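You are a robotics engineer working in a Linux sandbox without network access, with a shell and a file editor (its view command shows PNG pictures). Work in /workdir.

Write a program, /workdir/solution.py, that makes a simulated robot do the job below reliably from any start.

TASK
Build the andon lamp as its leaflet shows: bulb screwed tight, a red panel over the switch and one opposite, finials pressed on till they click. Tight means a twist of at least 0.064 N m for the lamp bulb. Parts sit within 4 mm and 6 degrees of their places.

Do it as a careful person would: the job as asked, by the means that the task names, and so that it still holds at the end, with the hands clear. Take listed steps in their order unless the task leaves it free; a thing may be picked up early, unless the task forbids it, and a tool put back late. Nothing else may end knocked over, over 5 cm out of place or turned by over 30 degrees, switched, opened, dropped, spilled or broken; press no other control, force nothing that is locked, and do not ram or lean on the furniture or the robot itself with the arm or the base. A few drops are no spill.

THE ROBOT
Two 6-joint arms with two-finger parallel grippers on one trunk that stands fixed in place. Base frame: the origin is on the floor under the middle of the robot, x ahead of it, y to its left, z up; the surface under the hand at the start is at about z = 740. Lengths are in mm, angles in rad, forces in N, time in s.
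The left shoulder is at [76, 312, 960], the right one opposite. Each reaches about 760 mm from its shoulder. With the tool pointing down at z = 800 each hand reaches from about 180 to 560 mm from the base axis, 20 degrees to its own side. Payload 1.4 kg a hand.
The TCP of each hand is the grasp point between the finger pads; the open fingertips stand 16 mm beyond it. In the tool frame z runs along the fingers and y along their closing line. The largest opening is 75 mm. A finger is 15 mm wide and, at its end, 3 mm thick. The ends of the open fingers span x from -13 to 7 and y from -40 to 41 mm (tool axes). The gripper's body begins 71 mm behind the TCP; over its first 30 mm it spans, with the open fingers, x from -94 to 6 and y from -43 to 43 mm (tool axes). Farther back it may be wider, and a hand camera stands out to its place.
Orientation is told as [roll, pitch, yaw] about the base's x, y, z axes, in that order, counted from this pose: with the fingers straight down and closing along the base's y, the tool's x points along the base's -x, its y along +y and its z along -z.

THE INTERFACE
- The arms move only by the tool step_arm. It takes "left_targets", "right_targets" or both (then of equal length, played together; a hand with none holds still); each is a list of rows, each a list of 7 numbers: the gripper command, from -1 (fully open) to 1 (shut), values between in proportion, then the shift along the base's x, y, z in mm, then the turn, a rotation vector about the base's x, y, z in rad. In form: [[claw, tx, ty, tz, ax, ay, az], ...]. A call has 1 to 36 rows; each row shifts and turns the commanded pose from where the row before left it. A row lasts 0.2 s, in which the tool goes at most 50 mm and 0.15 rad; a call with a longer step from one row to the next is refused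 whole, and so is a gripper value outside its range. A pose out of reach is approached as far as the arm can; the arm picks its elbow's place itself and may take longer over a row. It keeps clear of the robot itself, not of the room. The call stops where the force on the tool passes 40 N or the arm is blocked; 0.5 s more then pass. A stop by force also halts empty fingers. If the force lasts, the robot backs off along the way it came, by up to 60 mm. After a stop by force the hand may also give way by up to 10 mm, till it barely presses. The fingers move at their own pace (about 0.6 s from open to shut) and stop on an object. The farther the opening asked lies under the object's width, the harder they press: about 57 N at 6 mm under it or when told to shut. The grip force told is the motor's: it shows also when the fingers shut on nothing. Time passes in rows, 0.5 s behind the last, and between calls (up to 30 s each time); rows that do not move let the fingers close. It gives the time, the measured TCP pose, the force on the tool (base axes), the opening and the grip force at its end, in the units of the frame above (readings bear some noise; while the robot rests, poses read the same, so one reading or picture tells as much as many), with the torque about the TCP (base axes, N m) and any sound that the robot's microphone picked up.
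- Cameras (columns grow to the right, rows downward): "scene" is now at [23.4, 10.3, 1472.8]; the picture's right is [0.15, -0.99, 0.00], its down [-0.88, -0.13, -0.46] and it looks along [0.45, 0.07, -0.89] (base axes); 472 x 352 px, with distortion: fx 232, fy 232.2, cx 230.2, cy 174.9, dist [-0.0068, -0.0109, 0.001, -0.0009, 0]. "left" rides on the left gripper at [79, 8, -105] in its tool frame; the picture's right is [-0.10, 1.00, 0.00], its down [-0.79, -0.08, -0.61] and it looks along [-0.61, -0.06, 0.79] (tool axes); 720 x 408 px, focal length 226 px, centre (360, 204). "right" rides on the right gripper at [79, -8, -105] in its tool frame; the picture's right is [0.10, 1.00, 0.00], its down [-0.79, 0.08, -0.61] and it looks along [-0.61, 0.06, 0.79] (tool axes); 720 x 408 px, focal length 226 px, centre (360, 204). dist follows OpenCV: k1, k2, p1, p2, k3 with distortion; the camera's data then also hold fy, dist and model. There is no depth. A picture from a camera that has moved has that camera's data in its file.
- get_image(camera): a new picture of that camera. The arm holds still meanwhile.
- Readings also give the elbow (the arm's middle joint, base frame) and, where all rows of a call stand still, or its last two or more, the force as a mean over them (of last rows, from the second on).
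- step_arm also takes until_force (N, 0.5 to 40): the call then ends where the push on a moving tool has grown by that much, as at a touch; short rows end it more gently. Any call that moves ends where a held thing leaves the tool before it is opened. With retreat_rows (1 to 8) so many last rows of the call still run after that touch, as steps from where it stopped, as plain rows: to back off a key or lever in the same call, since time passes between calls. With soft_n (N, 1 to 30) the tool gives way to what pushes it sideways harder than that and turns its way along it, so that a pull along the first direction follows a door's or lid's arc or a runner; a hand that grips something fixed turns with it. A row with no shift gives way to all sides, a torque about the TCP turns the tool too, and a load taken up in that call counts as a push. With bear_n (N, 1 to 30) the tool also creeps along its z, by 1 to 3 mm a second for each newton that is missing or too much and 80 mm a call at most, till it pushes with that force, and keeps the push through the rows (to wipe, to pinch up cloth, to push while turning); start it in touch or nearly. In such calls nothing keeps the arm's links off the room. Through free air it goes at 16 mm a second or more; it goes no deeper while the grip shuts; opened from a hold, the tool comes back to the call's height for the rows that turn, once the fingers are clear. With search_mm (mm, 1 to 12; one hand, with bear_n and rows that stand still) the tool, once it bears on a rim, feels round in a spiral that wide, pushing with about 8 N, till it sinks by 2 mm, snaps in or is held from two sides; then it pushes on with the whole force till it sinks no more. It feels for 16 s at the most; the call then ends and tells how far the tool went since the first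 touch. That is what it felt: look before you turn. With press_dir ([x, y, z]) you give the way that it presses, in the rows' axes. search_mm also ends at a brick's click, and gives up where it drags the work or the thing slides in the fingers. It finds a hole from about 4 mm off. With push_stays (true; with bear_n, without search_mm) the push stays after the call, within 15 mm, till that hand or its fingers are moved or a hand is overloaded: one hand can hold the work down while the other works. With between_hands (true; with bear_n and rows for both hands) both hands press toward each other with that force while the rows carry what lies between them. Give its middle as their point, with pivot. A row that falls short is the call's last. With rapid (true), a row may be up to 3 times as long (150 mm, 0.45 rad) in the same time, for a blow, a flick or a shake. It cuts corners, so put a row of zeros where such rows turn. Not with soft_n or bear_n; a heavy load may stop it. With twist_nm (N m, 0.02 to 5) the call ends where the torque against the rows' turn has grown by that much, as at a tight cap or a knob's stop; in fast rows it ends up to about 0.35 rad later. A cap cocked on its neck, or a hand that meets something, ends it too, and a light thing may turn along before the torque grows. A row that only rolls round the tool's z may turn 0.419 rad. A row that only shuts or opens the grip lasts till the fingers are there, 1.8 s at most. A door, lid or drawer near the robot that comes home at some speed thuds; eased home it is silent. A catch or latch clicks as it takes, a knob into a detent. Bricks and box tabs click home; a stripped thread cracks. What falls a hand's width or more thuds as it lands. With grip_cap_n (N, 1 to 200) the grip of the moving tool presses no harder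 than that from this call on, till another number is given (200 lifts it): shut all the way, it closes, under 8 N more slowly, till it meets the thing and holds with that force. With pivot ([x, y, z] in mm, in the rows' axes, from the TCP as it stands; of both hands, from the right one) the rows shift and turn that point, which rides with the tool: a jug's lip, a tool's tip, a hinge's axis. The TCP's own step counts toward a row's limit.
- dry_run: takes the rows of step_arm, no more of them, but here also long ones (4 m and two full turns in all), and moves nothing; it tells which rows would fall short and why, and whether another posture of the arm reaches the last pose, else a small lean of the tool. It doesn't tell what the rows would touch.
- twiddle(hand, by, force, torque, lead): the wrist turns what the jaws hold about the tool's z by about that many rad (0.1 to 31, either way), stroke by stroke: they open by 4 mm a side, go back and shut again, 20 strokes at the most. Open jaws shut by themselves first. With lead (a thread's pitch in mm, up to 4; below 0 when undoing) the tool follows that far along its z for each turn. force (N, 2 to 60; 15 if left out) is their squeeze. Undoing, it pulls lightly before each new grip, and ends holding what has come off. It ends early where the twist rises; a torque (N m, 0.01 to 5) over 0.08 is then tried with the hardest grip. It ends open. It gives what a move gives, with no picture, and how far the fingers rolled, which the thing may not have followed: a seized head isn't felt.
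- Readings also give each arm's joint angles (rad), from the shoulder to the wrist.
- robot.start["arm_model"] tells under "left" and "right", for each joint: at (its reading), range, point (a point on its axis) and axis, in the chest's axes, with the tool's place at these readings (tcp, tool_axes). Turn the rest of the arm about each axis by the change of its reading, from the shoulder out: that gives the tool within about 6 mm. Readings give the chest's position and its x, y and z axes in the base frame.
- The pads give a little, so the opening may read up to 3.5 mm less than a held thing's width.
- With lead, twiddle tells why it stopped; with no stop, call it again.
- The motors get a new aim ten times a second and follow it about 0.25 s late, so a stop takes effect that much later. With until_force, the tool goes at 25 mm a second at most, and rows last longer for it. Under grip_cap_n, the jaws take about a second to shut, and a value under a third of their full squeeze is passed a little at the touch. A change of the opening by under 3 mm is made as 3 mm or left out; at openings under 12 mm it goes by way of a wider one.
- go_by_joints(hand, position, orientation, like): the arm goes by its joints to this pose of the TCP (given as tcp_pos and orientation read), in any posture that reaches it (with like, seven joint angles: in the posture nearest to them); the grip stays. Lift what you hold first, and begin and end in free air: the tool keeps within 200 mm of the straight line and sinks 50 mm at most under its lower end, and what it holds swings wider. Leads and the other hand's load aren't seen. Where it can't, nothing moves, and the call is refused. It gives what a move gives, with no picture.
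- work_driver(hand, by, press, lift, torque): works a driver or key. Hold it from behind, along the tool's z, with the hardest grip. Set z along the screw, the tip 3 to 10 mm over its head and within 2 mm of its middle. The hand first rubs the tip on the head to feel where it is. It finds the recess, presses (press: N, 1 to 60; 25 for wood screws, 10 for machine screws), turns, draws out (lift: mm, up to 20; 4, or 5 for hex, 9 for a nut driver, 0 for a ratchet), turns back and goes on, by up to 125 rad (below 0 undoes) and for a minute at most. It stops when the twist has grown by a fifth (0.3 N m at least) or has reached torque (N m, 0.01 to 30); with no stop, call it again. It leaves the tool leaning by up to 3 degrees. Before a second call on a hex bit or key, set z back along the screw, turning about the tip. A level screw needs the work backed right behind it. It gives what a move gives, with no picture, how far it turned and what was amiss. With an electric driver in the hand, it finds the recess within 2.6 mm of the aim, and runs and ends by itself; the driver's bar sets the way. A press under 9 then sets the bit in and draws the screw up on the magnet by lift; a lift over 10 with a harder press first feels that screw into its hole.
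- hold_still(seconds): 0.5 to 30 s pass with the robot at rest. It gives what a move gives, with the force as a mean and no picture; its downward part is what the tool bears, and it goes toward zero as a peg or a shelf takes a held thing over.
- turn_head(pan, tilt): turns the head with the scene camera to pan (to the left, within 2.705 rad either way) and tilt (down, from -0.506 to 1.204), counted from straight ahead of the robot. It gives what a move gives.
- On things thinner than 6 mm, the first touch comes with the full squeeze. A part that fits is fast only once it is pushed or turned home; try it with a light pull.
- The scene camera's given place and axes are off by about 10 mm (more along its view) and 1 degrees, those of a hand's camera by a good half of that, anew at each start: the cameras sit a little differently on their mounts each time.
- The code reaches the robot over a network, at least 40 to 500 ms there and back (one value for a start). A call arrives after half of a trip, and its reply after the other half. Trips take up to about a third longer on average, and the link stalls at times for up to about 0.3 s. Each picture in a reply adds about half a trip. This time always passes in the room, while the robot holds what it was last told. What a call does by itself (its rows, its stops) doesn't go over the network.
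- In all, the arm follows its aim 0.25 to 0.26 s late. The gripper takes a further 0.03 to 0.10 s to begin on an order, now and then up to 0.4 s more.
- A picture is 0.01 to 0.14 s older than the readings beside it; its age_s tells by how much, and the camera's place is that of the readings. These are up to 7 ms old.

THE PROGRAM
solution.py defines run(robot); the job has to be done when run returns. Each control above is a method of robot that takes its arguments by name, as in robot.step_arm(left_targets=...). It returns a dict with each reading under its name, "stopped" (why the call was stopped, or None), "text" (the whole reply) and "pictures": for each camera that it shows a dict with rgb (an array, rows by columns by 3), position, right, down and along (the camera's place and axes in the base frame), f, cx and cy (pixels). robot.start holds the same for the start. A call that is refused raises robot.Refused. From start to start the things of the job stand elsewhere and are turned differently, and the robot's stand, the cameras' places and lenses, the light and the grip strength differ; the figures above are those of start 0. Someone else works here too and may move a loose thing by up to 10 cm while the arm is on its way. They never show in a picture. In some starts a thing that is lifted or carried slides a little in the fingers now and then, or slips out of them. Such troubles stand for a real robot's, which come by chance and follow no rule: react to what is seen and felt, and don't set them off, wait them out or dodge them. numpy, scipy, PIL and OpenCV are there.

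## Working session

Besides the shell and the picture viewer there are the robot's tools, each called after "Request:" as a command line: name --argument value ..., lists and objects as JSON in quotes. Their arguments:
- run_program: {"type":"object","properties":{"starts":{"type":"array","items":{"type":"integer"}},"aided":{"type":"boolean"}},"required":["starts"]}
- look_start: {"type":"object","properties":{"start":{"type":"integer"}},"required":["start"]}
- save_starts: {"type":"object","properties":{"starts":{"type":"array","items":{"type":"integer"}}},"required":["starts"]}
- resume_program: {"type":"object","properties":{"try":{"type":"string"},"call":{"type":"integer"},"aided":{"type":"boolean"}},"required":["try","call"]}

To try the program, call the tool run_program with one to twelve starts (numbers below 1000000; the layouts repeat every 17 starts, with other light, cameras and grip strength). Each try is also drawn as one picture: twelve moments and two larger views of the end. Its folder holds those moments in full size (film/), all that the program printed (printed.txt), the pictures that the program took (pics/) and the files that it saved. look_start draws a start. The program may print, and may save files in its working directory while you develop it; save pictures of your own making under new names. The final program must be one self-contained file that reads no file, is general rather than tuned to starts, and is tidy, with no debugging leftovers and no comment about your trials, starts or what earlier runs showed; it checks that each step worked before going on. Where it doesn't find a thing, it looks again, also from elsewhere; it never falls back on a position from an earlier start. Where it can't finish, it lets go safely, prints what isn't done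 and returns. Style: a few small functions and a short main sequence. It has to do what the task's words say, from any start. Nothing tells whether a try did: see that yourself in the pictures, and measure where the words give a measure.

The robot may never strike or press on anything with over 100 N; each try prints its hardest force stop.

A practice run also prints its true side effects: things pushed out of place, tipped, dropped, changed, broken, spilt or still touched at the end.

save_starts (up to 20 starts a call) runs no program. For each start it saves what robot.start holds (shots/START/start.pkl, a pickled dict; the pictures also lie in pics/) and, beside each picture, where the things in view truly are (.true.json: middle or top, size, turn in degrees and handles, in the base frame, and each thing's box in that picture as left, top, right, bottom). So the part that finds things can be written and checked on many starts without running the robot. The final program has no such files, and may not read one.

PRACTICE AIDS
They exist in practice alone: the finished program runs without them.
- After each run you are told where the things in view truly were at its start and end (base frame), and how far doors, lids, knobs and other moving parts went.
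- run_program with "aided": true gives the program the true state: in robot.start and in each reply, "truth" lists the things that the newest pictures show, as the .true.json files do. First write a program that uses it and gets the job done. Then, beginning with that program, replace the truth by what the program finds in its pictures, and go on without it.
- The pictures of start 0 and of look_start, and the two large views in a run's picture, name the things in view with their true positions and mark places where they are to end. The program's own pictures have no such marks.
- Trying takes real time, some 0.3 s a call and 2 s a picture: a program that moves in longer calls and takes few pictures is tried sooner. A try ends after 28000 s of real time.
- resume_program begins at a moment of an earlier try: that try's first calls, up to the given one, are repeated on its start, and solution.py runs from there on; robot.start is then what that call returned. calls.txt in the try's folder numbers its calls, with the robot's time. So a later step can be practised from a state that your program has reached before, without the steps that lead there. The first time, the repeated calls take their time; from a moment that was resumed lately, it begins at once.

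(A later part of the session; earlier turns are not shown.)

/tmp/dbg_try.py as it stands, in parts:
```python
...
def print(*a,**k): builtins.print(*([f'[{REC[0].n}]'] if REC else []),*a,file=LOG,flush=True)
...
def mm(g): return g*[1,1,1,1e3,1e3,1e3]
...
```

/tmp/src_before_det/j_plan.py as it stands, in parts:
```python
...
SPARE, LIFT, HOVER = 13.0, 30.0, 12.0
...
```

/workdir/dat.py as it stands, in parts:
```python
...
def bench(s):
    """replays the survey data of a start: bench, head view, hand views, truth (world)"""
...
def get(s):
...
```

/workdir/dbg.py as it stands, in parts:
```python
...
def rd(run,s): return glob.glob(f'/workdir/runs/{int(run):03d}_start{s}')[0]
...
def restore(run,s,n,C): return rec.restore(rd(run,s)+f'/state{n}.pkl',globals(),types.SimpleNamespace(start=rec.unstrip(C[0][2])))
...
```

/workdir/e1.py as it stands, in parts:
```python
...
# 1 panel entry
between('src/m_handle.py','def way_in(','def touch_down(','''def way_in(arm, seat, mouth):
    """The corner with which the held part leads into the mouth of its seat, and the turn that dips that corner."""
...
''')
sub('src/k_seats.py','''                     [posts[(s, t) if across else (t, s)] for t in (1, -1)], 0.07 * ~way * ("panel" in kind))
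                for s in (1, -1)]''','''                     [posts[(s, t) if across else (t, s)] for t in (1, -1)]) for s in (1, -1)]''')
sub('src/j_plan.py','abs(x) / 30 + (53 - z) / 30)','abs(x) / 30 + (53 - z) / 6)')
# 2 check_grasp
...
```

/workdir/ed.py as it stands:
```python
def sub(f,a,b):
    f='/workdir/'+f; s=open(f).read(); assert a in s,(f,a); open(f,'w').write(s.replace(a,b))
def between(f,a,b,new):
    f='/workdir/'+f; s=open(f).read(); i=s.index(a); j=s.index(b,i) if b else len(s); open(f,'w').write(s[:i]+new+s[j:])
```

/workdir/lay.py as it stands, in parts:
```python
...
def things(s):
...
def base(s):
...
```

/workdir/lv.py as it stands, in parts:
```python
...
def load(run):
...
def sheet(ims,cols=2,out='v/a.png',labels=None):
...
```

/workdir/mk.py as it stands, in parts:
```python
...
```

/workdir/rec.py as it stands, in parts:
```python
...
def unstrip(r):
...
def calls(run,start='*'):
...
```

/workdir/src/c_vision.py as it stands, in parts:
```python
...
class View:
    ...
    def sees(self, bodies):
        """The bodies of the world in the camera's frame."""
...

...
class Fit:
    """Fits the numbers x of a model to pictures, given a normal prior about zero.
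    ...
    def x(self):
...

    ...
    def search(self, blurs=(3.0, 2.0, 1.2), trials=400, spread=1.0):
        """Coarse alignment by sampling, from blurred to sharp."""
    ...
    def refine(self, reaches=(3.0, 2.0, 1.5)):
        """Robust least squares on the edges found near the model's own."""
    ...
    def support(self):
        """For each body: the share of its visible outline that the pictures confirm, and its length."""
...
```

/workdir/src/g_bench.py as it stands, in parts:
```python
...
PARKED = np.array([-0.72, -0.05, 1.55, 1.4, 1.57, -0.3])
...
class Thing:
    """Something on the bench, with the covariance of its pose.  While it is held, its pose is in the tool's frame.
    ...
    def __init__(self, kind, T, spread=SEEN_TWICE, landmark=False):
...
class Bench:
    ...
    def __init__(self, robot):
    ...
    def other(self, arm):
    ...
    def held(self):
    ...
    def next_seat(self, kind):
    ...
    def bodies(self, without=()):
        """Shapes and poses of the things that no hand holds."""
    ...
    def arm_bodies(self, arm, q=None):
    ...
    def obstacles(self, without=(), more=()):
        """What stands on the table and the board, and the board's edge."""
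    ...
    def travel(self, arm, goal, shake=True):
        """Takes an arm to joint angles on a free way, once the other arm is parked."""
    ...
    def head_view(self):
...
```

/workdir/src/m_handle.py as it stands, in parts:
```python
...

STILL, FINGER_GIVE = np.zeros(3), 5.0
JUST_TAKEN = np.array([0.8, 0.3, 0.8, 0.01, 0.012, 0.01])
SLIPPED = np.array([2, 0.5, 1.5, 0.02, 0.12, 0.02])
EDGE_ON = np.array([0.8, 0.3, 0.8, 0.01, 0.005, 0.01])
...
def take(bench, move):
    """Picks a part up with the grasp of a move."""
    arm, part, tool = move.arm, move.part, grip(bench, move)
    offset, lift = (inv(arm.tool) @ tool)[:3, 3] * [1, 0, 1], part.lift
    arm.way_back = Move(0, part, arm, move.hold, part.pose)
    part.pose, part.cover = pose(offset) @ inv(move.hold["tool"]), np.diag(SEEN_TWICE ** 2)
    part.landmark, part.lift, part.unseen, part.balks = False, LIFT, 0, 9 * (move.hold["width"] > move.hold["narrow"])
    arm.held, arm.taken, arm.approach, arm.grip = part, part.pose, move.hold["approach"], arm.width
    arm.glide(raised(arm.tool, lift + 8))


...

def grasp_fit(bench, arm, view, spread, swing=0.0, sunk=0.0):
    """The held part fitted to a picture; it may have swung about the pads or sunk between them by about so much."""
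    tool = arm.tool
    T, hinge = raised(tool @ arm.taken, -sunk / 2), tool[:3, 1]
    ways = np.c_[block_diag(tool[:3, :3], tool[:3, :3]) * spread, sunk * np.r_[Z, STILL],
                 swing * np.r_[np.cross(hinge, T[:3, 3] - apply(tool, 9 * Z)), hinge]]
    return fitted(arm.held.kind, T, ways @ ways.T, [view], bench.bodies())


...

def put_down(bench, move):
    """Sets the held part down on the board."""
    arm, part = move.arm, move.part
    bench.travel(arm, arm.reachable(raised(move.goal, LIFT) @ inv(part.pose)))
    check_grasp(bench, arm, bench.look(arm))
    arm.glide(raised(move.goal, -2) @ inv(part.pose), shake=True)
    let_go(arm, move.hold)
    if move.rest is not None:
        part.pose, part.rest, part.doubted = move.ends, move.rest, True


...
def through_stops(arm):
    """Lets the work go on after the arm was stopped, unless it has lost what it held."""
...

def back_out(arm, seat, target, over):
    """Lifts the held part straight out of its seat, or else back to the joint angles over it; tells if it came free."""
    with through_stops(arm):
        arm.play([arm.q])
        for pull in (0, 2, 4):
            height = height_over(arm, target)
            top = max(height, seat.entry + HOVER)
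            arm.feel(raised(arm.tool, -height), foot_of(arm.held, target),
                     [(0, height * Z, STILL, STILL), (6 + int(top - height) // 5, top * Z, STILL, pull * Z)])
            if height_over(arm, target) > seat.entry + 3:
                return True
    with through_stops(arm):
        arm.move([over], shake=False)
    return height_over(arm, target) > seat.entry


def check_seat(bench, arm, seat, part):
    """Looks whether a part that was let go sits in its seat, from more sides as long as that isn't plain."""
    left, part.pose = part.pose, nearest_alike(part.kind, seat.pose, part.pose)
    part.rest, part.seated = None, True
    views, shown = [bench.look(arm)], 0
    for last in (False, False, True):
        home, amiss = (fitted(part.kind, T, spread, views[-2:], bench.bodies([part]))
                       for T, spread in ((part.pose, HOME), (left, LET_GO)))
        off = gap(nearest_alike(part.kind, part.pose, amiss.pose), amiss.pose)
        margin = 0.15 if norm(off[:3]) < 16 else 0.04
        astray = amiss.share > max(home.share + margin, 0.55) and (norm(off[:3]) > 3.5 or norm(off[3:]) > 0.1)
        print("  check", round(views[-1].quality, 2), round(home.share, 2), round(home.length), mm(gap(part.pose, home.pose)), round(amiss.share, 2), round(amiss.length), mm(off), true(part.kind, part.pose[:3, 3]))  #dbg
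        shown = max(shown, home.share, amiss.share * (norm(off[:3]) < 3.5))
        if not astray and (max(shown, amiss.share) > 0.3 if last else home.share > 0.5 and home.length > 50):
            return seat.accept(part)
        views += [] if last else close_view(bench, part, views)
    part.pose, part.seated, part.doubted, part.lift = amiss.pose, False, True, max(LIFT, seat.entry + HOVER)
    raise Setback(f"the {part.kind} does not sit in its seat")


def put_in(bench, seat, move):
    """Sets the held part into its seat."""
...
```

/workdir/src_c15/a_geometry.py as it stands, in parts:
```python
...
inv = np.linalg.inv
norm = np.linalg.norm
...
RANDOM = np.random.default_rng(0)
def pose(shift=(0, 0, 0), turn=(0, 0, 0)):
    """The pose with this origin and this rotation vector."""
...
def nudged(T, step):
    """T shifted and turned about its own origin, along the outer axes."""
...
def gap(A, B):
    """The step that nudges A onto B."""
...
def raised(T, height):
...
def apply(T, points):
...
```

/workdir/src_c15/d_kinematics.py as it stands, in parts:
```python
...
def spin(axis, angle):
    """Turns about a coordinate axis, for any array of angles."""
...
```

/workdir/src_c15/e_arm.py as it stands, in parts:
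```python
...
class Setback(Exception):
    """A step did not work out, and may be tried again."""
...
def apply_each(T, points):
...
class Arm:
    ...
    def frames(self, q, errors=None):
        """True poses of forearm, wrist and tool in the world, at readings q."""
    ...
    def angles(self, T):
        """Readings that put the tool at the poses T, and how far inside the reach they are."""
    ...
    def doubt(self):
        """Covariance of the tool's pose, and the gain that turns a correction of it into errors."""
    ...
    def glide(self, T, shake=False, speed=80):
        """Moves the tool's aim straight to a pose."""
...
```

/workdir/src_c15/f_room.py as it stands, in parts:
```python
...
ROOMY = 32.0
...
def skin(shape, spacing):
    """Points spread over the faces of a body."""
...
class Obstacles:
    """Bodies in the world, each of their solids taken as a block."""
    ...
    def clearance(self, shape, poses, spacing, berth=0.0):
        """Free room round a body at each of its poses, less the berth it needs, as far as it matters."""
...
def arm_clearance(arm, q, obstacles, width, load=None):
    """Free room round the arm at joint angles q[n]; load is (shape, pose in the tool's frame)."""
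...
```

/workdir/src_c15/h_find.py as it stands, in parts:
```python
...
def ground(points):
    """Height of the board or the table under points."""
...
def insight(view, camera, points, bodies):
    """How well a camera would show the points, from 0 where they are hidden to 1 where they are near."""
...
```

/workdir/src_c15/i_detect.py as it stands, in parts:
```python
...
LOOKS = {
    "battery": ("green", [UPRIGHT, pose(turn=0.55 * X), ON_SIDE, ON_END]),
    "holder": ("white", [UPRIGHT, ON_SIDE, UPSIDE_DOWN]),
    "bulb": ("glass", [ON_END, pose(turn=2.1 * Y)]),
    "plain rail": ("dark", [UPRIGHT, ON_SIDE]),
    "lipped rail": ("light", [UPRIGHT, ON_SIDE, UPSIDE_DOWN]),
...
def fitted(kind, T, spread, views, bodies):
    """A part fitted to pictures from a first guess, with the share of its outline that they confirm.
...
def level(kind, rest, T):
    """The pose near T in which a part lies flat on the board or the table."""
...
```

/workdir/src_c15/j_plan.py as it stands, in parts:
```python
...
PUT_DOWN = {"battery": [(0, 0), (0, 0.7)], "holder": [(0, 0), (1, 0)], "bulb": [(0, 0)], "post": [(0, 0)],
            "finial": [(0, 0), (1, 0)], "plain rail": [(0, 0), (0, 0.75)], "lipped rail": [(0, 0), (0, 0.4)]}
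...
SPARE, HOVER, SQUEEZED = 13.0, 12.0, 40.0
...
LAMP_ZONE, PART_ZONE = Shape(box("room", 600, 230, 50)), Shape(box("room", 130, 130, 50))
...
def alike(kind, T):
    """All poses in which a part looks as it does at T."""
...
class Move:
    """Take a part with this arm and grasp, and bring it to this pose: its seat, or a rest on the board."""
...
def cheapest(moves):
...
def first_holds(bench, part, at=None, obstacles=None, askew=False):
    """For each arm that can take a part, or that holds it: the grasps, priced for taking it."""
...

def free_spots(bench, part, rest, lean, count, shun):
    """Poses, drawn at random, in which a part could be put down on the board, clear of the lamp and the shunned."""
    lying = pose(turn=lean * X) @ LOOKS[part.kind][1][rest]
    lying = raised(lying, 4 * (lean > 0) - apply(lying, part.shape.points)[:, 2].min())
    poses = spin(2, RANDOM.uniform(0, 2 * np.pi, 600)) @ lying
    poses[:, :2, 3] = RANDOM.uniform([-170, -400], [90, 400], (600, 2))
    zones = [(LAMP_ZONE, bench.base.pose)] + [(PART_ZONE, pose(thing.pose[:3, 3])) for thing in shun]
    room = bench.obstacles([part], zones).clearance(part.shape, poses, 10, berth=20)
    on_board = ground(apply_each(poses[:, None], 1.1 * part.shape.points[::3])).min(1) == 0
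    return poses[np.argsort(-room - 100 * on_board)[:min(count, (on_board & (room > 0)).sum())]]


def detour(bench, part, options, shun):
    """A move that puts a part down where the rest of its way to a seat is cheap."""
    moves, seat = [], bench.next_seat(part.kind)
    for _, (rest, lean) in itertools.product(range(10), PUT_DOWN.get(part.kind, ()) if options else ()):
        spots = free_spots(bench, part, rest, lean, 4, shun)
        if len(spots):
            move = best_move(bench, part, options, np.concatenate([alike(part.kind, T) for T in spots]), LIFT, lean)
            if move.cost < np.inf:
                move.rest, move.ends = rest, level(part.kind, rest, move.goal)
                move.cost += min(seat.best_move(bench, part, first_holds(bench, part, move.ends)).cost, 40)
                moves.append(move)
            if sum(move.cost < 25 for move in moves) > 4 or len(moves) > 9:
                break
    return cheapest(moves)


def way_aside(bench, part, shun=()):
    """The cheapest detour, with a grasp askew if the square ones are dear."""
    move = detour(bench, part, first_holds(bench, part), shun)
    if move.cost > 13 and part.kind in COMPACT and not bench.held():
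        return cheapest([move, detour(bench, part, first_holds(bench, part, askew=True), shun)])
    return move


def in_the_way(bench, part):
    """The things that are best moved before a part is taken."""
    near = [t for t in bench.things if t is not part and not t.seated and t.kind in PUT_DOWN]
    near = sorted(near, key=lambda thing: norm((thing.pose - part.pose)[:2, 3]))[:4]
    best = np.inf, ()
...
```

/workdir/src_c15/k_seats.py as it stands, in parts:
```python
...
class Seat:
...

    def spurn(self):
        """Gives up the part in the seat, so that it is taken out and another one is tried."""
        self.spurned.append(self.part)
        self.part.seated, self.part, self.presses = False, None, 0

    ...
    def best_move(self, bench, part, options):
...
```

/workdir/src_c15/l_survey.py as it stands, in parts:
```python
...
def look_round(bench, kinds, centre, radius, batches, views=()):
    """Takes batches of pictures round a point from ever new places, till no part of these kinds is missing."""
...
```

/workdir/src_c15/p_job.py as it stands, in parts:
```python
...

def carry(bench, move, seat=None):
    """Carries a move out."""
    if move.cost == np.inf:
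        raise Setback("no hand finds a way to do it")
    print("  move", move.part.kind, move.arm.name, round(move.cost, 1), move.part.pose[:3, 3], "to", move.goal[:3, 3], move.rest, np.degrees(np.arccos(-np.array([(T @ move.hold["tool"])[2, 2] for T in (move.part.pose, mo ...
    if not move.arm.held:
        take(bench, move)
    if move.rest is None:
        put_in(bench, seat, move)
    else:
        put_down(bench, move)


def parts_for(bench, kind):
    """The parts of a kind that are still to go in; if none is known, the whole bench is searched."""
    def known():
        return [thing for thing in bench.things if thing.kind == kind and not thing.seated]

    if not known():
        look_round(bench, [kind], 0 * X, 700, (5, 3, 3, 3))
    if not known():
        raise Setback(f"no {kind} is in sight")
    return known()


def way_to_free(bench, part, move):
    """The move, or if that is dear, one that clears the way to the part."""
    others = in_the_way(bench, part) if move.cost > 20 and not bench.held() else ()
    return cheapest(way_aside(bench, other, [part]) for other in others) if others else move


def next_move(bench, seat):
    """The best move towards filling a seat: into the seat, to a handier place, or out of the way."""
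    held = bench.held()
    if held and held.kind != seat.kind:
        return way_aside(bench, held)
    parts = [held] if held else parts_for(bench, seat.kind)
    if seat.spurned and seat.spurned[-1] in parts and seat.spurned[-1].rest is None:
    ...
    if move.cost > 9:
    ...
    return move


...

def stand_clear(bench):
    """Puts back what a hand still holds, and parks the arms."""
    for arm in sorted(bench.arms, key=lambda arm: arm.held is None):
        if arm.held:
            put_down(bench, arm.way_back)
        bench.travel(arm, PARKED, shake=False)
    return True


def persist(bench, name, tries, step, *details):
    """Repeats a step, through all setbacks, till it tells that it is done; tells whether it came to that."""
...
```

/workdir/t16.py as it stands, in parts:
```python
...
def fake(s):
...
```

```bash
cd /workdir && python - <<'E'
from ed import *
between('src/m_handle.py','def grasp_fit(','def put_down(','''def grasp_fit(bench, arm, view, spread, sunk=0.0):
    """The held part fitted to a picture; it may have sunk between the pads by about so much."""
    tool = arm.tool
    ways = np.c_[block_diag(tool[:3, :3], tool[:3, :3]) * spread, sunk * np.r_[Z, STILL]]
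    return fitted(arm.held.kind, raised(tool @ arm.taken, -sunk / 2), ways @ ways.T, [view], bench.bodies())


def check_grasp(bench, arm, view):
    """Finds where the held part sits in the fingers now, by the hand's own camera."""
    part, fit = arm.held, functools.partial(grasp_fit, bench, arm, view)
    if "panel" in part.kind:
        firm, slipped = fit(EDGE_ON), fit(EDGE_ON, 4)
        moved = (firm.pose - slipped.pose)[2, 3] > 3.2 and slipped.share > firm.share - 0.03
    else:
        firm, slipped = fit(JUST_TAKEN), fit(SLIPPED, 4)
        moved = slipped.share > max(firm.share + 0.1, 0.4)
    print("  grasp", moved, round(firm.share, 2), round(slipped.share, 2), round(firm.length), mm(gap(arm.tool @ arm.taken, firm.pose)), mm(gap(arm.tool @ arm.taken, slipped.pose)))  #dbg
    part.pose = inv(arm.tool) @ (slipped if moved else firm).pose
    arm.taken = part.pose if moved else arm.taken


def showing_stance(bench, arm):
    """Joint angles in which the head camera sees the face of the held panel, with the felt behind it."""
    part, head, n = arm.held, bench.overview, 2000
    facing = spin(0, RANDOM.choice([-1, 1], n) * RANDOM.uniform(1.2, 1.9, n))
    poses = head.pose @ spin(2, RANDOM.uniform(0, 2 * np.pi, n)) @ facing
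    poses[:, :3, 3] = RANDOM.uniform([-260, -200, 260], [-160, 200, 360], (n, 3))
    q, reach = arm.angles(poses @ inv(part.pose))
    q = q[reach > 0.1]
    q = q[arm_clearance(arm, q, Obstacles(bench.bodies(), ROOMY), arm.width, (part.shape, part.pose)) >= ROOMY]

    def worth(angles):
        points = apply(arm.frames(angles)[2] @ part.pose, skin(part.shape, 20))
        shown = insight(head, head.pose, points, head.sees(bench.arm_bodies(arm, angles))) > 0
        return shown.mean() - 0.1 * abs(angles - arm.q).max()

    if not len(q):
        raise Setback(f"the {part.kind} cannot be shown to the head camera")
    return max(q[:60], key=worth)


def show_panel(bench, arm):
    """Measures with the head camera how a held panel has slid and swung; the hand's own sees it only edge on."""
    bench.travel(arm, showing_stance(bench, arm))
    part, tool, view = arm.held, arm.tool, bench.head_view()
    others = view.sees(bench.bodies() + bench.arm_bodies(arm)[2:] + bench.arm_bodies(bench.other(arm)))

    def grasp(x):
        return pose([x[0], 0, x[1] + PADS], x[2] * Y) @ pose(-PADS * Z) @ arm.taken

    def model(x):
        hand = [(part.shape, grasp(x)), *arm.hand()[:2]]
        return [view.sees([(shape, nudged(tool, x[3:]) @ T) for shape, T in hand])]

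    fits = [Fit([view], model, [others], [4, 4, 0.2, 1.5, 1.5, 3, 0.007, 0.007, 0.007], 2.0) for _ in range(5)]
    for swing, fit in zip((0, -1.5, 1.5, -3.5, 3.5), fits):
        fit.y[2] = swing
        fit.share = fit.search((5, 3, 2, 1.2)).refine().support()[0][0]
    best = max(fits, key=lambda fit: fit.share)
    print("  shown", best.x * [1, 1, 1e3, 1, 1, 1, 1e3, 1e3, 1e3], [round(float(f.share), 2) for f in fits])  #dbg
    if best.share > 0.5:
        part.pose = arm.taken = grasp(best.x)


''')
sub('src/m_handle.py','STILL, FINGER_GIVE = np.zeros(3), 5.0','STILL, FINGER_GIVE, PADS = np.zeros(3), 5.0, 9.0')
sub('src/m_handle.py','''back_out(arm, seat, target, over):
        raise Setback(f"the {part.kind} does not go in")''','''back_out(arm, seat, target, over):
        if "panel" in part.kind:
            show_panel(bench, arm)
        raise Setback(f"the {part.kind} does not go in")''')
E
grep -n "balks" src/*.py
```

```text
src/g_bench.py:22:        self.rest, self.lift, self.doubted, self.unseen, self.balks = None, LIFT, False, 0, 0
src/m_handle.py:83:    part.landmark, part.lift, part.unseen, part.balks = False, LIFT, 0, 9 * (move.hold["width"] > move.hold["narrow"])
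src/m_handle.py:266:    again = arm.held.balks > 2
src/m_handle.py:359:    part.balks += 1
src/p_job.py:50:    move.cost += 3 * held.balks if held else 0
src/p_job.py:73:    if norm((part.pose - home)[:2, 3]) > 260 or part.balks > 4:
src/p_job.py:104:        part.doubted, part.balks = move.cost == np.inf, part.balks + 1
```

```bash
cd /workdir && python - <<'E'
from ed import *
between('src/j_plan.py','def free_spots(','def way_aside(','''def free_spots(bench, part, rest, lean, count, shun):
    """Poses, drawn at random, in which a part could be put down on the board, clear of the lamp and the shunned."""
    lying = pose(turn=lean) @ LOOKS[part.kind][1][rest]
    lying = raised(lying, 4 * lean.any() - apply(lying, part.shape.points)[:, 2].min())
    poses = spin(2, RANDOM.uniform(0, 2 * np.pi, 600)) @ lying
    poses[:, :2, 3] = RANDOM.uniform([-170, -400], [90, 400], (600, 2))
    zones = [(LAMP_ZONE, bench.base.pose)] + [(PART_ZONE, pose(thing.pose[:3, 3])) for thing in shun]
    room = bench.obstacles([part], zones).clearance(part.shape, poses, 10, berth=20)
    on_board = ground(apply_each(poses[:, None], 1.1 * part.shape.points[::3])).min(1) == 0
    return poses[np.argsort(-room - 100 * on_board)[:min(count, (on_board & (room > 0)).sum())]]


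def way_to_rest(bench, part, options, rest, lean, count, shun=()):
    """The cheapest move to one of some free spots, where the part is let go with this lean from its rest."""
    goals = [T for spot in free_spots(bench, part, rest, lean, count, shun) for T in alike(part.kind, spot)]
    move = best_move(bench, part, options, np.array(goals), LIFT, norm(lean)) if goals else Move()
    if move.cost < np.inf:
        move.rest, move.ends = rest, level(part.kind, rest, move.goal)
    return move


def way_down(bench, part):
    """A last resort: the move that leaves the held part anywhere, lying as flat as the hand can bring it."""
    leans = itertools.product(np.arange(0, 1.6, 0.25), spin(2, np.arange(8) * np.pi / 4)[:, :3, 0])
    moves = (way_to_rest(bench, part, first_holds(bench, part), 0, angle * axis, 30) for angle, axis in leans)
    return next((move for move in moves if move.cost < SQUEEZED), Move())


def detour(bench, part, options, shun):
    """A move that puts a part down where the rest of its way to a seat is cheap."""
    moves, seat = [], bench.next_seat(part.kind)
    for _, (rest, lean) in itertools.product(range(10), PUT_DOWN.get(part.kind, ()) if options else ()):
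        move = way_to_rest(bench, part, options, rest, lean * X, 4, shun)
        if move.cost < np.inf:
            move.cost += min(seat.best_move(bench, part, first_holds(bench, part, move.ends)).cost, 40)
            moves.append(move)
        if sum(move.cost < 25 for move in moves) > 4 or len(moves) > 9:
            break
    return cheapest(moves)


''')
sub('src/m_handle.py','''    arm.way_back = Move(0, part, arm, move.hold, part.pose)
''','')
sub('src/m_handle.py','''    if move.rest is not None:
        part.pose, part.rest, part.doubted = move.ends, move.rest, True
''','''    part.pose, part.rest, part.doubted = move.ends, move.rest, True
''')
sub('src/m_handle.py','''    bench.travel(arm, showing_stance(bench, arm))
''','''    with through_stops(arm):
        arm.glide(raised(arm.tool, LIFT))
    bench.travel(arm, showing_stance(bench, arm))
''')
between('src/p_job.py','def carry(','def way_to_free(','''def carry(bench, move, seat=None):
    """Carries a move out; a held part for which no move is found time and again is laid down anyhow."""
    held = bench.held()
    if move.cost == np.inf and held:
        held.balks += 3
        move = way_down(bench, held) if held.balks > 12 else move
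    if move.cost == np.inf:
        raise Setback("no hand finds a way to do it")
    print("  move", move.part.kind, move.arm.name, round(move.cost, 1), move.part.pose[:3, 3], "to", move.goal[:3, 3], move.rest, np.degrees(np.arccos(-np.array([(T @ move.hold["tool"])[2, 2] for T in (move.part.pose, move.goal)]).clip(-1, 1))).round(), move.hold["width"].round())  #dbg
    if not held:
        take(bench, move)
    if move.rest is None:
        put_in(bench, seat, move)
    else:
        put_down(bench, move)


def parts_for(bench, seat):
    """The parts that may go into a seat; if none is known, the bench is searched, and then the seat itself."""
    def known():
        return [thing for thing in bench.things if thing.kind == seat.kind and not thing.seated]

    if not known():
        look_round(bench, [seat.kind], 0 * X, 700, (5, 3, 3, 3))
    if not known():
        bench.things.append(Thing(seat.kind, seat.pose))
        seat.doubt(bench.things[-1])
        raise Setback(f"no {seat.kind} is in sight")
    return known()


''')
sub('src/p_job.py','parts_for(bench, seat.kind)','parts_for(bench, seat)')
between('src/p_job.py','def stand_clear(','def persist(','''def stand_clear(bench):
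    """Lays down what a hand still holds, and parks the arms."""
    if bench.held():
        carry(bench, way_down(bench, bench.held()))
    for arm in bench.arms:
        bench.travel(arm, PARKED, shake=False)
    return True


''')
sub('src/k_seats.py','''    def spurn(self):''','''    def doubt(self, part):
        """Notes that a part which is in or about this seat has yet to be examined."""
        part.seated, part.doubted, part.lift = False, True, max(LIFT, self.entry + HOVER)

    def spurn(self):''')
sub('src/m_handle.py','''    part.pose, part.seated, part.doubted, part.lift = amiss.pose, False, True, max(LIFT, seat.entry + HOVER)
''','''    part.pose = amiss.pose
    seat.doubt(part)
''')
E
grep -n "free_spots\|way_back" *.py src/*.py | grep -v "^final\|^solution"; cat t16.py | head -40; cat t26.py
```

```text
src/j_plan.py:177:def free_spots(bench, part, rest, lean, count, shun):
src/j_plan.py:191:    goals = [T for spot in free_spots(bench, part, rest, lean, count, shun) for T in alike(part.kind, spot)]
from dat import *
def fake(s):
    st=pickle.load(open(f'shots/{s}/start.pkl','rb')); b=Bench(types.SimpleNamespace(start=st)); v=View(st['pictures']['scene']); O=pose(-lay.base(s))
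    for a in b.arms: a.stand=O; a.q=a.aim=PARKED
    if not b.find_board(v): v.pose=O@v.told
    for a in b.arms: a.stand=O; a.errors[9]=float(os.environ.get('J4',0))
    b.find_leaflet(v)
    for t in [t for t in lay.things(s) if 'finial' not in t['name']]+pickle.load(open('/workdir/finials.pkl','rb'))[s]:
        k=NAMES[t['name']]
        if k=='post' or 'panel' in k: continue
        T=pose(np.array(t['centre'])-lay.base(s),np.radians(t['yaw'])*Z)
        if t['tilt']>60: T=T@pose(turn=np.radians(t['tilt'])*(X if 'rail' in k else Y))
        elif t['tilt']>25: T=T@pose(turn=-np.radians(t['tilt'])*X*np.sign(np.sin(np.radians(t['yaw'])))*-1)
        else: T=raised(T,max(0,-Obstacles([(SHAPES[k],np.eye(4)) for k in ("table","board")]).clearance(SHAPES[k],T[None],4)[0]))
        b.things.append(Thing(k,T)); b.things[-1].rest=0
    return b
if __name__=='__main__':
  for s in map(int,sys.argv[1:]):
    b=fake(s); o=''; t0=time.time()
    for seat in lamp_seats(b.base)[:-3]:
        parts=[t for t in b.things if t.kind==seat.kind and not t.seated]
        opts=[first_holds(b,p) for p in parts[:2]]
        pl,p=min([(seat.best_move(b,p,op),p) for p,op in zip(parts,opts)],key=lambda a:a[0].cost)
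        if np.isfinite(pl.cost):
            g=pl.hold['tool']; tl=lambda T:round(np.degrees(np.arccos(-(T@g)[2,2].clip(-1,1))))
            if pl.cost>8 or len(sys.argv)<3: o+=f' {p.kind[:3]}:{pl.arm.name[0]}{pl.cost:.0f}({tl(p.pose)},{tl(pl.goal)})'
        else: o+=f" {p.kind[:3].upper()}:--{''.join(a.name[0] for op in opts for a,_ in op)}"
        p.pose=seat.local; p.seated=True; seat.part=p
    print(s,lay.base(s)[:2],'%.0fs'%(time.time()-t0),o,flush=True)
"""planner-only run of the whole job, with the real flow"""
import builtins,t16
from t16 import *
G=fake.__globals__['Bench'].__init__.__globals__
def tl(T,h): return round(np.degrees(np.arccos(-(T@h['tool'])[2,2].clip(-1,1))))
def carry(b,m,seat=None):
    global o
    if m.cost==np.inf: o+=' --'; raise Setback('none')
    p=m.part; sk=m.hold['width']>m.hold['narrow']
    if m.cost>7 or m.rest is not None: o+=f" {p.kind[:3]}{'>%d'%m.rest if m.rest is not None else ':'}{m.arm.name[0]}{m.cost:.0f}({tl(p.pose,m.hold)},{tl(m.goal,m.hold)}{' sk'*int(sk)})"
    if m.rest is not None: p.pose=m.ends; p.rest=m.rest
    else: p.pose=seat.pose; p.seated=True; p.rest=None; seat.part=p; seat.fast=True
def slide_base(b,goal):
    global o
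    m=best_move(b,b.base,first_holds(b,b.base),goal[None],0); o+=f' base{goal[0,3]:.0f}:{m.cost:.0f}'; b.base.pose=goal
G.update(carry=carry,slide_base=slide_base,print=lambda *a:0,catch_up=lambda b:0)
for s in map(int,sys.argv[1:]):
    b=fake(s); b.robot.Refused=KeyError; o=''; t0=time.time()
    if not persist(b,'',9,make_room): o+=' ROOM!'
    o+=' |'
    for seat in b.seats:
        if any(t.kind==seat.kind and not t.seated for t in b.things):
            if not persist(b,'',4,fill,seat): o+=f' {seat.kind.upper()}!'; b.things.remove([t for t in b.things if t.kind==seat.kind and not t.seated][0])
    print(s,lay.base(s)[:2],'%.0fs'%(time.time()-t0),o,flush=True)
```

```bash
cd /workdir && cat > t100.py <<'E'
import t16
from t16 import *
G=fake.__globals__['Bench'].__init__.__globals__
rng=np.random.default_rng(0)
for s in (2,7):
    b=fake(s)
    for kind in ('red panel','red panel','cream panel','cream panel','post','bulb','finial','lipped rail','holder','battery'):
        part=[t for t in b.things if t.kind==kind][0]; opts=first_holds(b,part)
        if not opts: continue
        arm,holds=opts[rng.integers(len(opts))]; h=holds[rng.integers(len(holds))]; old=part.pose
        sw=rng.uniform(-.8,.8)
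        part.pose=pose(9*Z,sw*Y)@pose(-9*Z)@inv(h['tool']); arm.held=part; arm.approach=h['approach']; arm.width=h['width']
        t=time.time(); m=way_down(b,part)
        print(s,kind,arm.name,'swing %.2f'%sw,'cost %.1f'%m.cost, m.cost<99 and (m.goal[:3,3].round(),'falls %.0f'%(m.goal-m.ends)[2,3]),'%.1fs'%(time.time()-t))
        arm.held=None; part.pose=old
E
OMP_NUM_THREADS=1 timeout 500 python t100.py
```

```text
2 red panel right swing -0.37 cost 3.3 (array([ -58., -229.,   25.]), 'falls 23') 4.1s
2 red panel left swing -0.77 cost 2.8 (array([ -97., -232.,   44.]), 'falls 42') 5.7s
2 cream panel left swing 0.66 cost 5.1 (array([-142., -298.,   25.]), 'falls 23') 4.3s
2 cream panel right swing 0.37 cost 4.5 (array([-115., -214.,   25.]), 'falls 23') 3.7s
2 post right swing 0.70 cost 1.4 (array([ -82., -319.,    9.]), 'falls 0') 0.3s
2 bulb right swing -0.80 cost 0.6 (array([-137., -190.,   16.]), 'falls 0') 0.3s
2 finial right swing -0.75 cost 1.7 (array([ -52., -230.,    9.]), 'falls 0') 0.4s
2 lipped rail left swing 0.37 cost 1.6 (array([ -0., 343.,  24.]), 'falls 13') 1.0s
7 red panel right swing 0.58 cost 2.5 (array([-108., -216.,   29.]), 'falls 27') 5.7s
7 red panel left swing -0.32 cost 3.9 (array([ -68., -238.,   25.]), 'falls 23') 3.7s
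7 cream panel left swing -0.75 cost 3.0 (array([-143., -336.,   21.]), 'falls 19') 4.1s
7 cream panel left swing 0.27 cost 3.1 (array([-128., -314.,   25.]), 'falls 23') 3.5s
7 post right swing 0.18 cost 2.8 (array([ -98., -253.,   41.]), 'falls 31') 2.3s
7 bulb right swing -0.19 cost 0.7 (array([-154., -323.,   16.]), 'falls 0') 0.1s
7 finial left swing 0.77 cost 2.4 (array([-117., -223.,   16.]), 'falls 7') 0.9s
7 lipped rail left swing 0.24 cost 1.7 (array([-101., -245.,   24.]), 'falls 13') 0.9s
7 battery right swing -0.18 cost 0.7 (array([ -72., -216.,    8.]), 'falls 0') 0.1s
```

```bash
cd /workdir && python mk.py - && cp solution.py /tmp/dbg_build.py && python mk.py && cp solution.py /tmp/fin_build.py && python t91.py; cp final_c15.py solution.py; (PROG=/tmp/dbg_build.py OMP_NUM_THREADS=1 timeout 1200 python -u toy.py 2 > /tmp/toyA.txt 2>&1 &) ; PROG=/tmp/fin_build.py OMP_NUM_THREADS=1 timeout 570 python -u toy.py 6 > /tmp/toyB.txt 2>&1; tail -30 /tmp/toyB.txt | cut -c1-160; tail -5 /tmp/toyA.txt; grep -E "shown|etback|Error" /tmp/toy2/log.txt | cut -c1-200
```

```text
2625 lines
2527 lines
once: ['run', '__len__']
attrs never read: set()
unused in into_grooves {'seat'}
long [] 2527
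   TOY seated post [-0.04  0.14 -4.01]
   TOY seated post [-0.27  0.15 -3.96]
   TOY seated post [-0.14  0.16 -4.09]
Setback in the step to put in a red panel: the red panel does not go in.
Setback in the step to put in a red panel: the red panel does not go in.
   TOY seated red panel [-0.24 -0.08 18.09]
Setback in the step to put in a red panel: the red panel does not go in.
Setback in the step to put in a red panel: the red panel does not go in.
   TOY seated red panel [-0.09  0.07  0.  ]
Setback in the step to put in a cream panel: the cream panel does not go in.
Setback in the step to put in a cream panel: the cream panel does not go in.
   TOY seated cream panel [ 0.01 -0.03 -0.12]
Setback in the step to put in a cream panel: the cream panel does not go in.
Setback in the step to put in a cream panel: the cream panel does not go in.
   TOY seated cream panel [ 0.1   0.06 -0.06]
   TOY seated plain rail [ 0.16  0.   -2.03]
   TOY seated plain rail [ 0.12  0.03 -2.  ]
   TOY seated lipped rail [ 0.09 -0.   -1.89]
   TOY put down lipped rail [ -2.59 314.1   11.  ] fell 5
   TOY hand overlaps by -5.0
   TOY seated lipped rail [ 0.02  0.06 -2.07]
   TOY seated finial [-0.17 -0.22 -3.05]
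   TOY seated finial [-0.04  0.   -0.03]
   TOY seated finial [-0.08 -0.3  -2.88]
   TOY seated finial [-0.07  0.02 -0.03]
   TOY seated finial [-0.04  0.06 -3.04]
   TOY seated finial [-0.06  0.   -0.03]
   TOY seated finial [-0.06  0.11 -3.09]
   TOY seated finial [-0.07 -0.   -0.03]
TOY END 19 of 19 t=1814
   TOY seated finial [-0.  -0.2 -3. ]
   TOY seated finial [ 0.2  0.  -0. ]
   TOY seated finial [-0.1 -0.2 -3. ]
   TOY seated finial [-0. -0. -0.]
   TOY seated finial [ 0.1 -0.1 -2.8]
[375]   shown [ 0.   0.2 -1.  -1.1 -0.4 -0.8  0.5 -0.7 -0.8] [0.71, 0.71, 0.71, 0.71, 0.71]
[375] Setback in the step to put in a red panel: the red panel does not go in.
[386]   shown [-0.1 -0.1 -1.4 -1.2 -0.6 -1.   0.5 -1.2 -0.1] [0.72, 0.71, 0.72, 0.72, 0.72]
[386] Setback in the step to put in a red panel: the red panel does not go in.
[417]   shown [-0.1  0.2 -0.6 -1.1 -0.2 -1.   0.3 -0.1 -1.5] [0.79, 0.79, 0.79, 0.79, 0.79]
[417] Setback in the step to put in a red panel: the red panel does not go in.
[428]   shown [ 0.1 -0.3  0.1 -0.9 -0.2 -0.9 -0.4 -0.4 -0.1] [0.83, 0.83, 0.83, 0.83, 0.83]
[428] Setback in the step to put in a red panel: the red panel does not go in.
[459]   shown [ -0.8  -0.8 -13.6  -0.9  -0.6  -1.3   1.3  -1.   -0.8] [0.19, 0.19, 0.19, 0.05, 0.19]
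[459] Setback in the step to put in a cream panel: the cream panel does not go in.
[470]   shown [-0.4 -1.1  1.7 -0.9 -0.6 -1.3  0.5 -0.8 -0.6] [0.24, 0.23, 0.23, 0.22, 0.21]
[470] Setback in the step to put in a cream panel: the cream panel does not go in.
[502]   shown [-0.7 -0.6 -0.8 -0.8 -0.6 -1.4  0.7 -0.7 -0.6] [0.1, 0.12, 0.1, 0.12, 0.1]
[502] Setback in the step to put in a cream panel: the cream panel does not go in.
[513]   shown [ 0.  -0.7 13.2 -1.3 -1.1 -1.   2.4 -1.4 -1.1] [0.06, 0.16, 0.06, 0.16, 0.16]
[513] Setback in the step to put in a cream panel: the cream panel does not go in.
```

```bash
cd /workdir && cat > t101.py <<'E'
from dbg import *
f=open('/tmp/toy2/calls.pkl','rb'); C=[]
try:
    while 1: C.append(pickle.load(f))
except Exception: pass
ims=[]
for n in (375,459,502):
    print(C[n][0],C[n][1]); ims.append(rec.unstrip(C[n][2])['pictures']['scene']['rgb'])
C=rec.calls(36,121)
ims.append(rec.unstrip(C[41][2])['pictures']['scene']['rgb'])
sheet(ims,2)
E
python t101.py; grep -n "def sheet" -A8 lv.py; tail -2 /tmp/toyA.txt
```

```text
get_image {'camera': 'scene'}
get_image {'camera': 'scene'}
get_image {'camera': 'scene'}
6:def sheet(ims,cols=2,out='v/a.png',labels=None):
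7-    w=max(i.shape[1] for i in ims);h=max(i.shape[0] for i in ims)
8-    W=np.zeros((h*((len(ims)+cols-1)//cols),w*cols,3),np.uint8)
9-    for k,i in enumerate(ims):
10-        y,x=(k//cols)*h,(k%cols)*w; W[y:y+i.shape[0],x:x+i.shape[1]]=i
11-        if labels: cv2.putText(W,str(labels[k]),(x+4,y+16),0,.55,(0,255,255),2)
12-    cv2.imwrite(out,W[...,::-1])
13-def zoom(im,box,s,gamma=1):
14-    x0,y0,x1,y1=box; c=im[max(y0,0):y1,max(x0,0):x1]
filled 19 of 19
TOY END 19 of 19 t=1853
```

View /workdir/v/a.png

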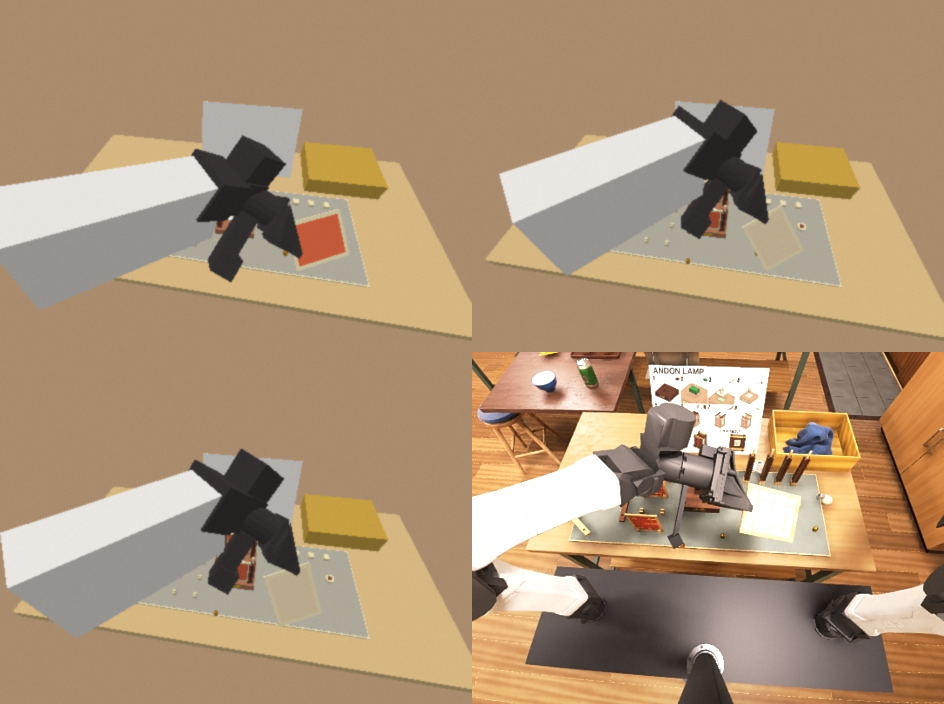

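```bash
cd /workdir && python - <<'E'
from ed import *
sub('src/m_handle.py','''        points = apply(arm.frames(angles)[2] @ part.pose, skin(part.shape, 20))
        shown = insight(head, head.pose, points, head.sees(bench.arm_bodies(arm, angles))) > 0
        return shown.mean() - 0.1 * abs(angles - arm.q).max()
''','''        T = arm.frames(angles)[2] @ part.pose
        shown = insight(head, head.pose, apply(T, skin(part.shape, 20)), head.sees(bench.arm_bodies(arm, angles))) > 0
        return shown.mean() + 0.3 * abs(T[2, 1]) - 0.1 * abs(angles - arm.q).max()
''')
sub('src/m_handle.py','sees the face of the held panel, with the felt behind it.','sees the face of the held panel, lit from above and against the felt.')
E
cat > t102.py <<'E'
from dbg import *
for s in (102,103,121):
    C=rec.calls(36,s); f=sorted(glob.glob(rd(36,s)+'/own*.pkl'))[0]
    b,arm,view,e=rec.restore(f,globals(),types.SimpleNamespace(start=rec.unstrip(C[0][2])))
    t=time.time(); q=showing_stance(b,arm); T=arm.frames(q)[2]@arm.held.pose; print(q,T[:3,3],T[:3,1],time.time()-t)
E
python t102.py; python mk.py -; rm -rf src_c16; cp -r src src_c16
```

```text
[0.87 0.56 1.02 0.7  0.36 0.35] [-249.27  139.89  346.84] [-0.55 -0.11  0.83] 0.3033711910247803
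[ 0.61 -0.05  2.05 -0.15  0.6   0.8 ] [-203.89 -108.93  339.13] [ 0.47  0.16 -0.87] 0.3478407859802246
[ 0.34 -0.34  2.21  0.1   0.6   0.78] [-185.48  -51.17  340.71] [ 0.38  0.29 -0.88] 0.18419265747070312
2625 lines
```

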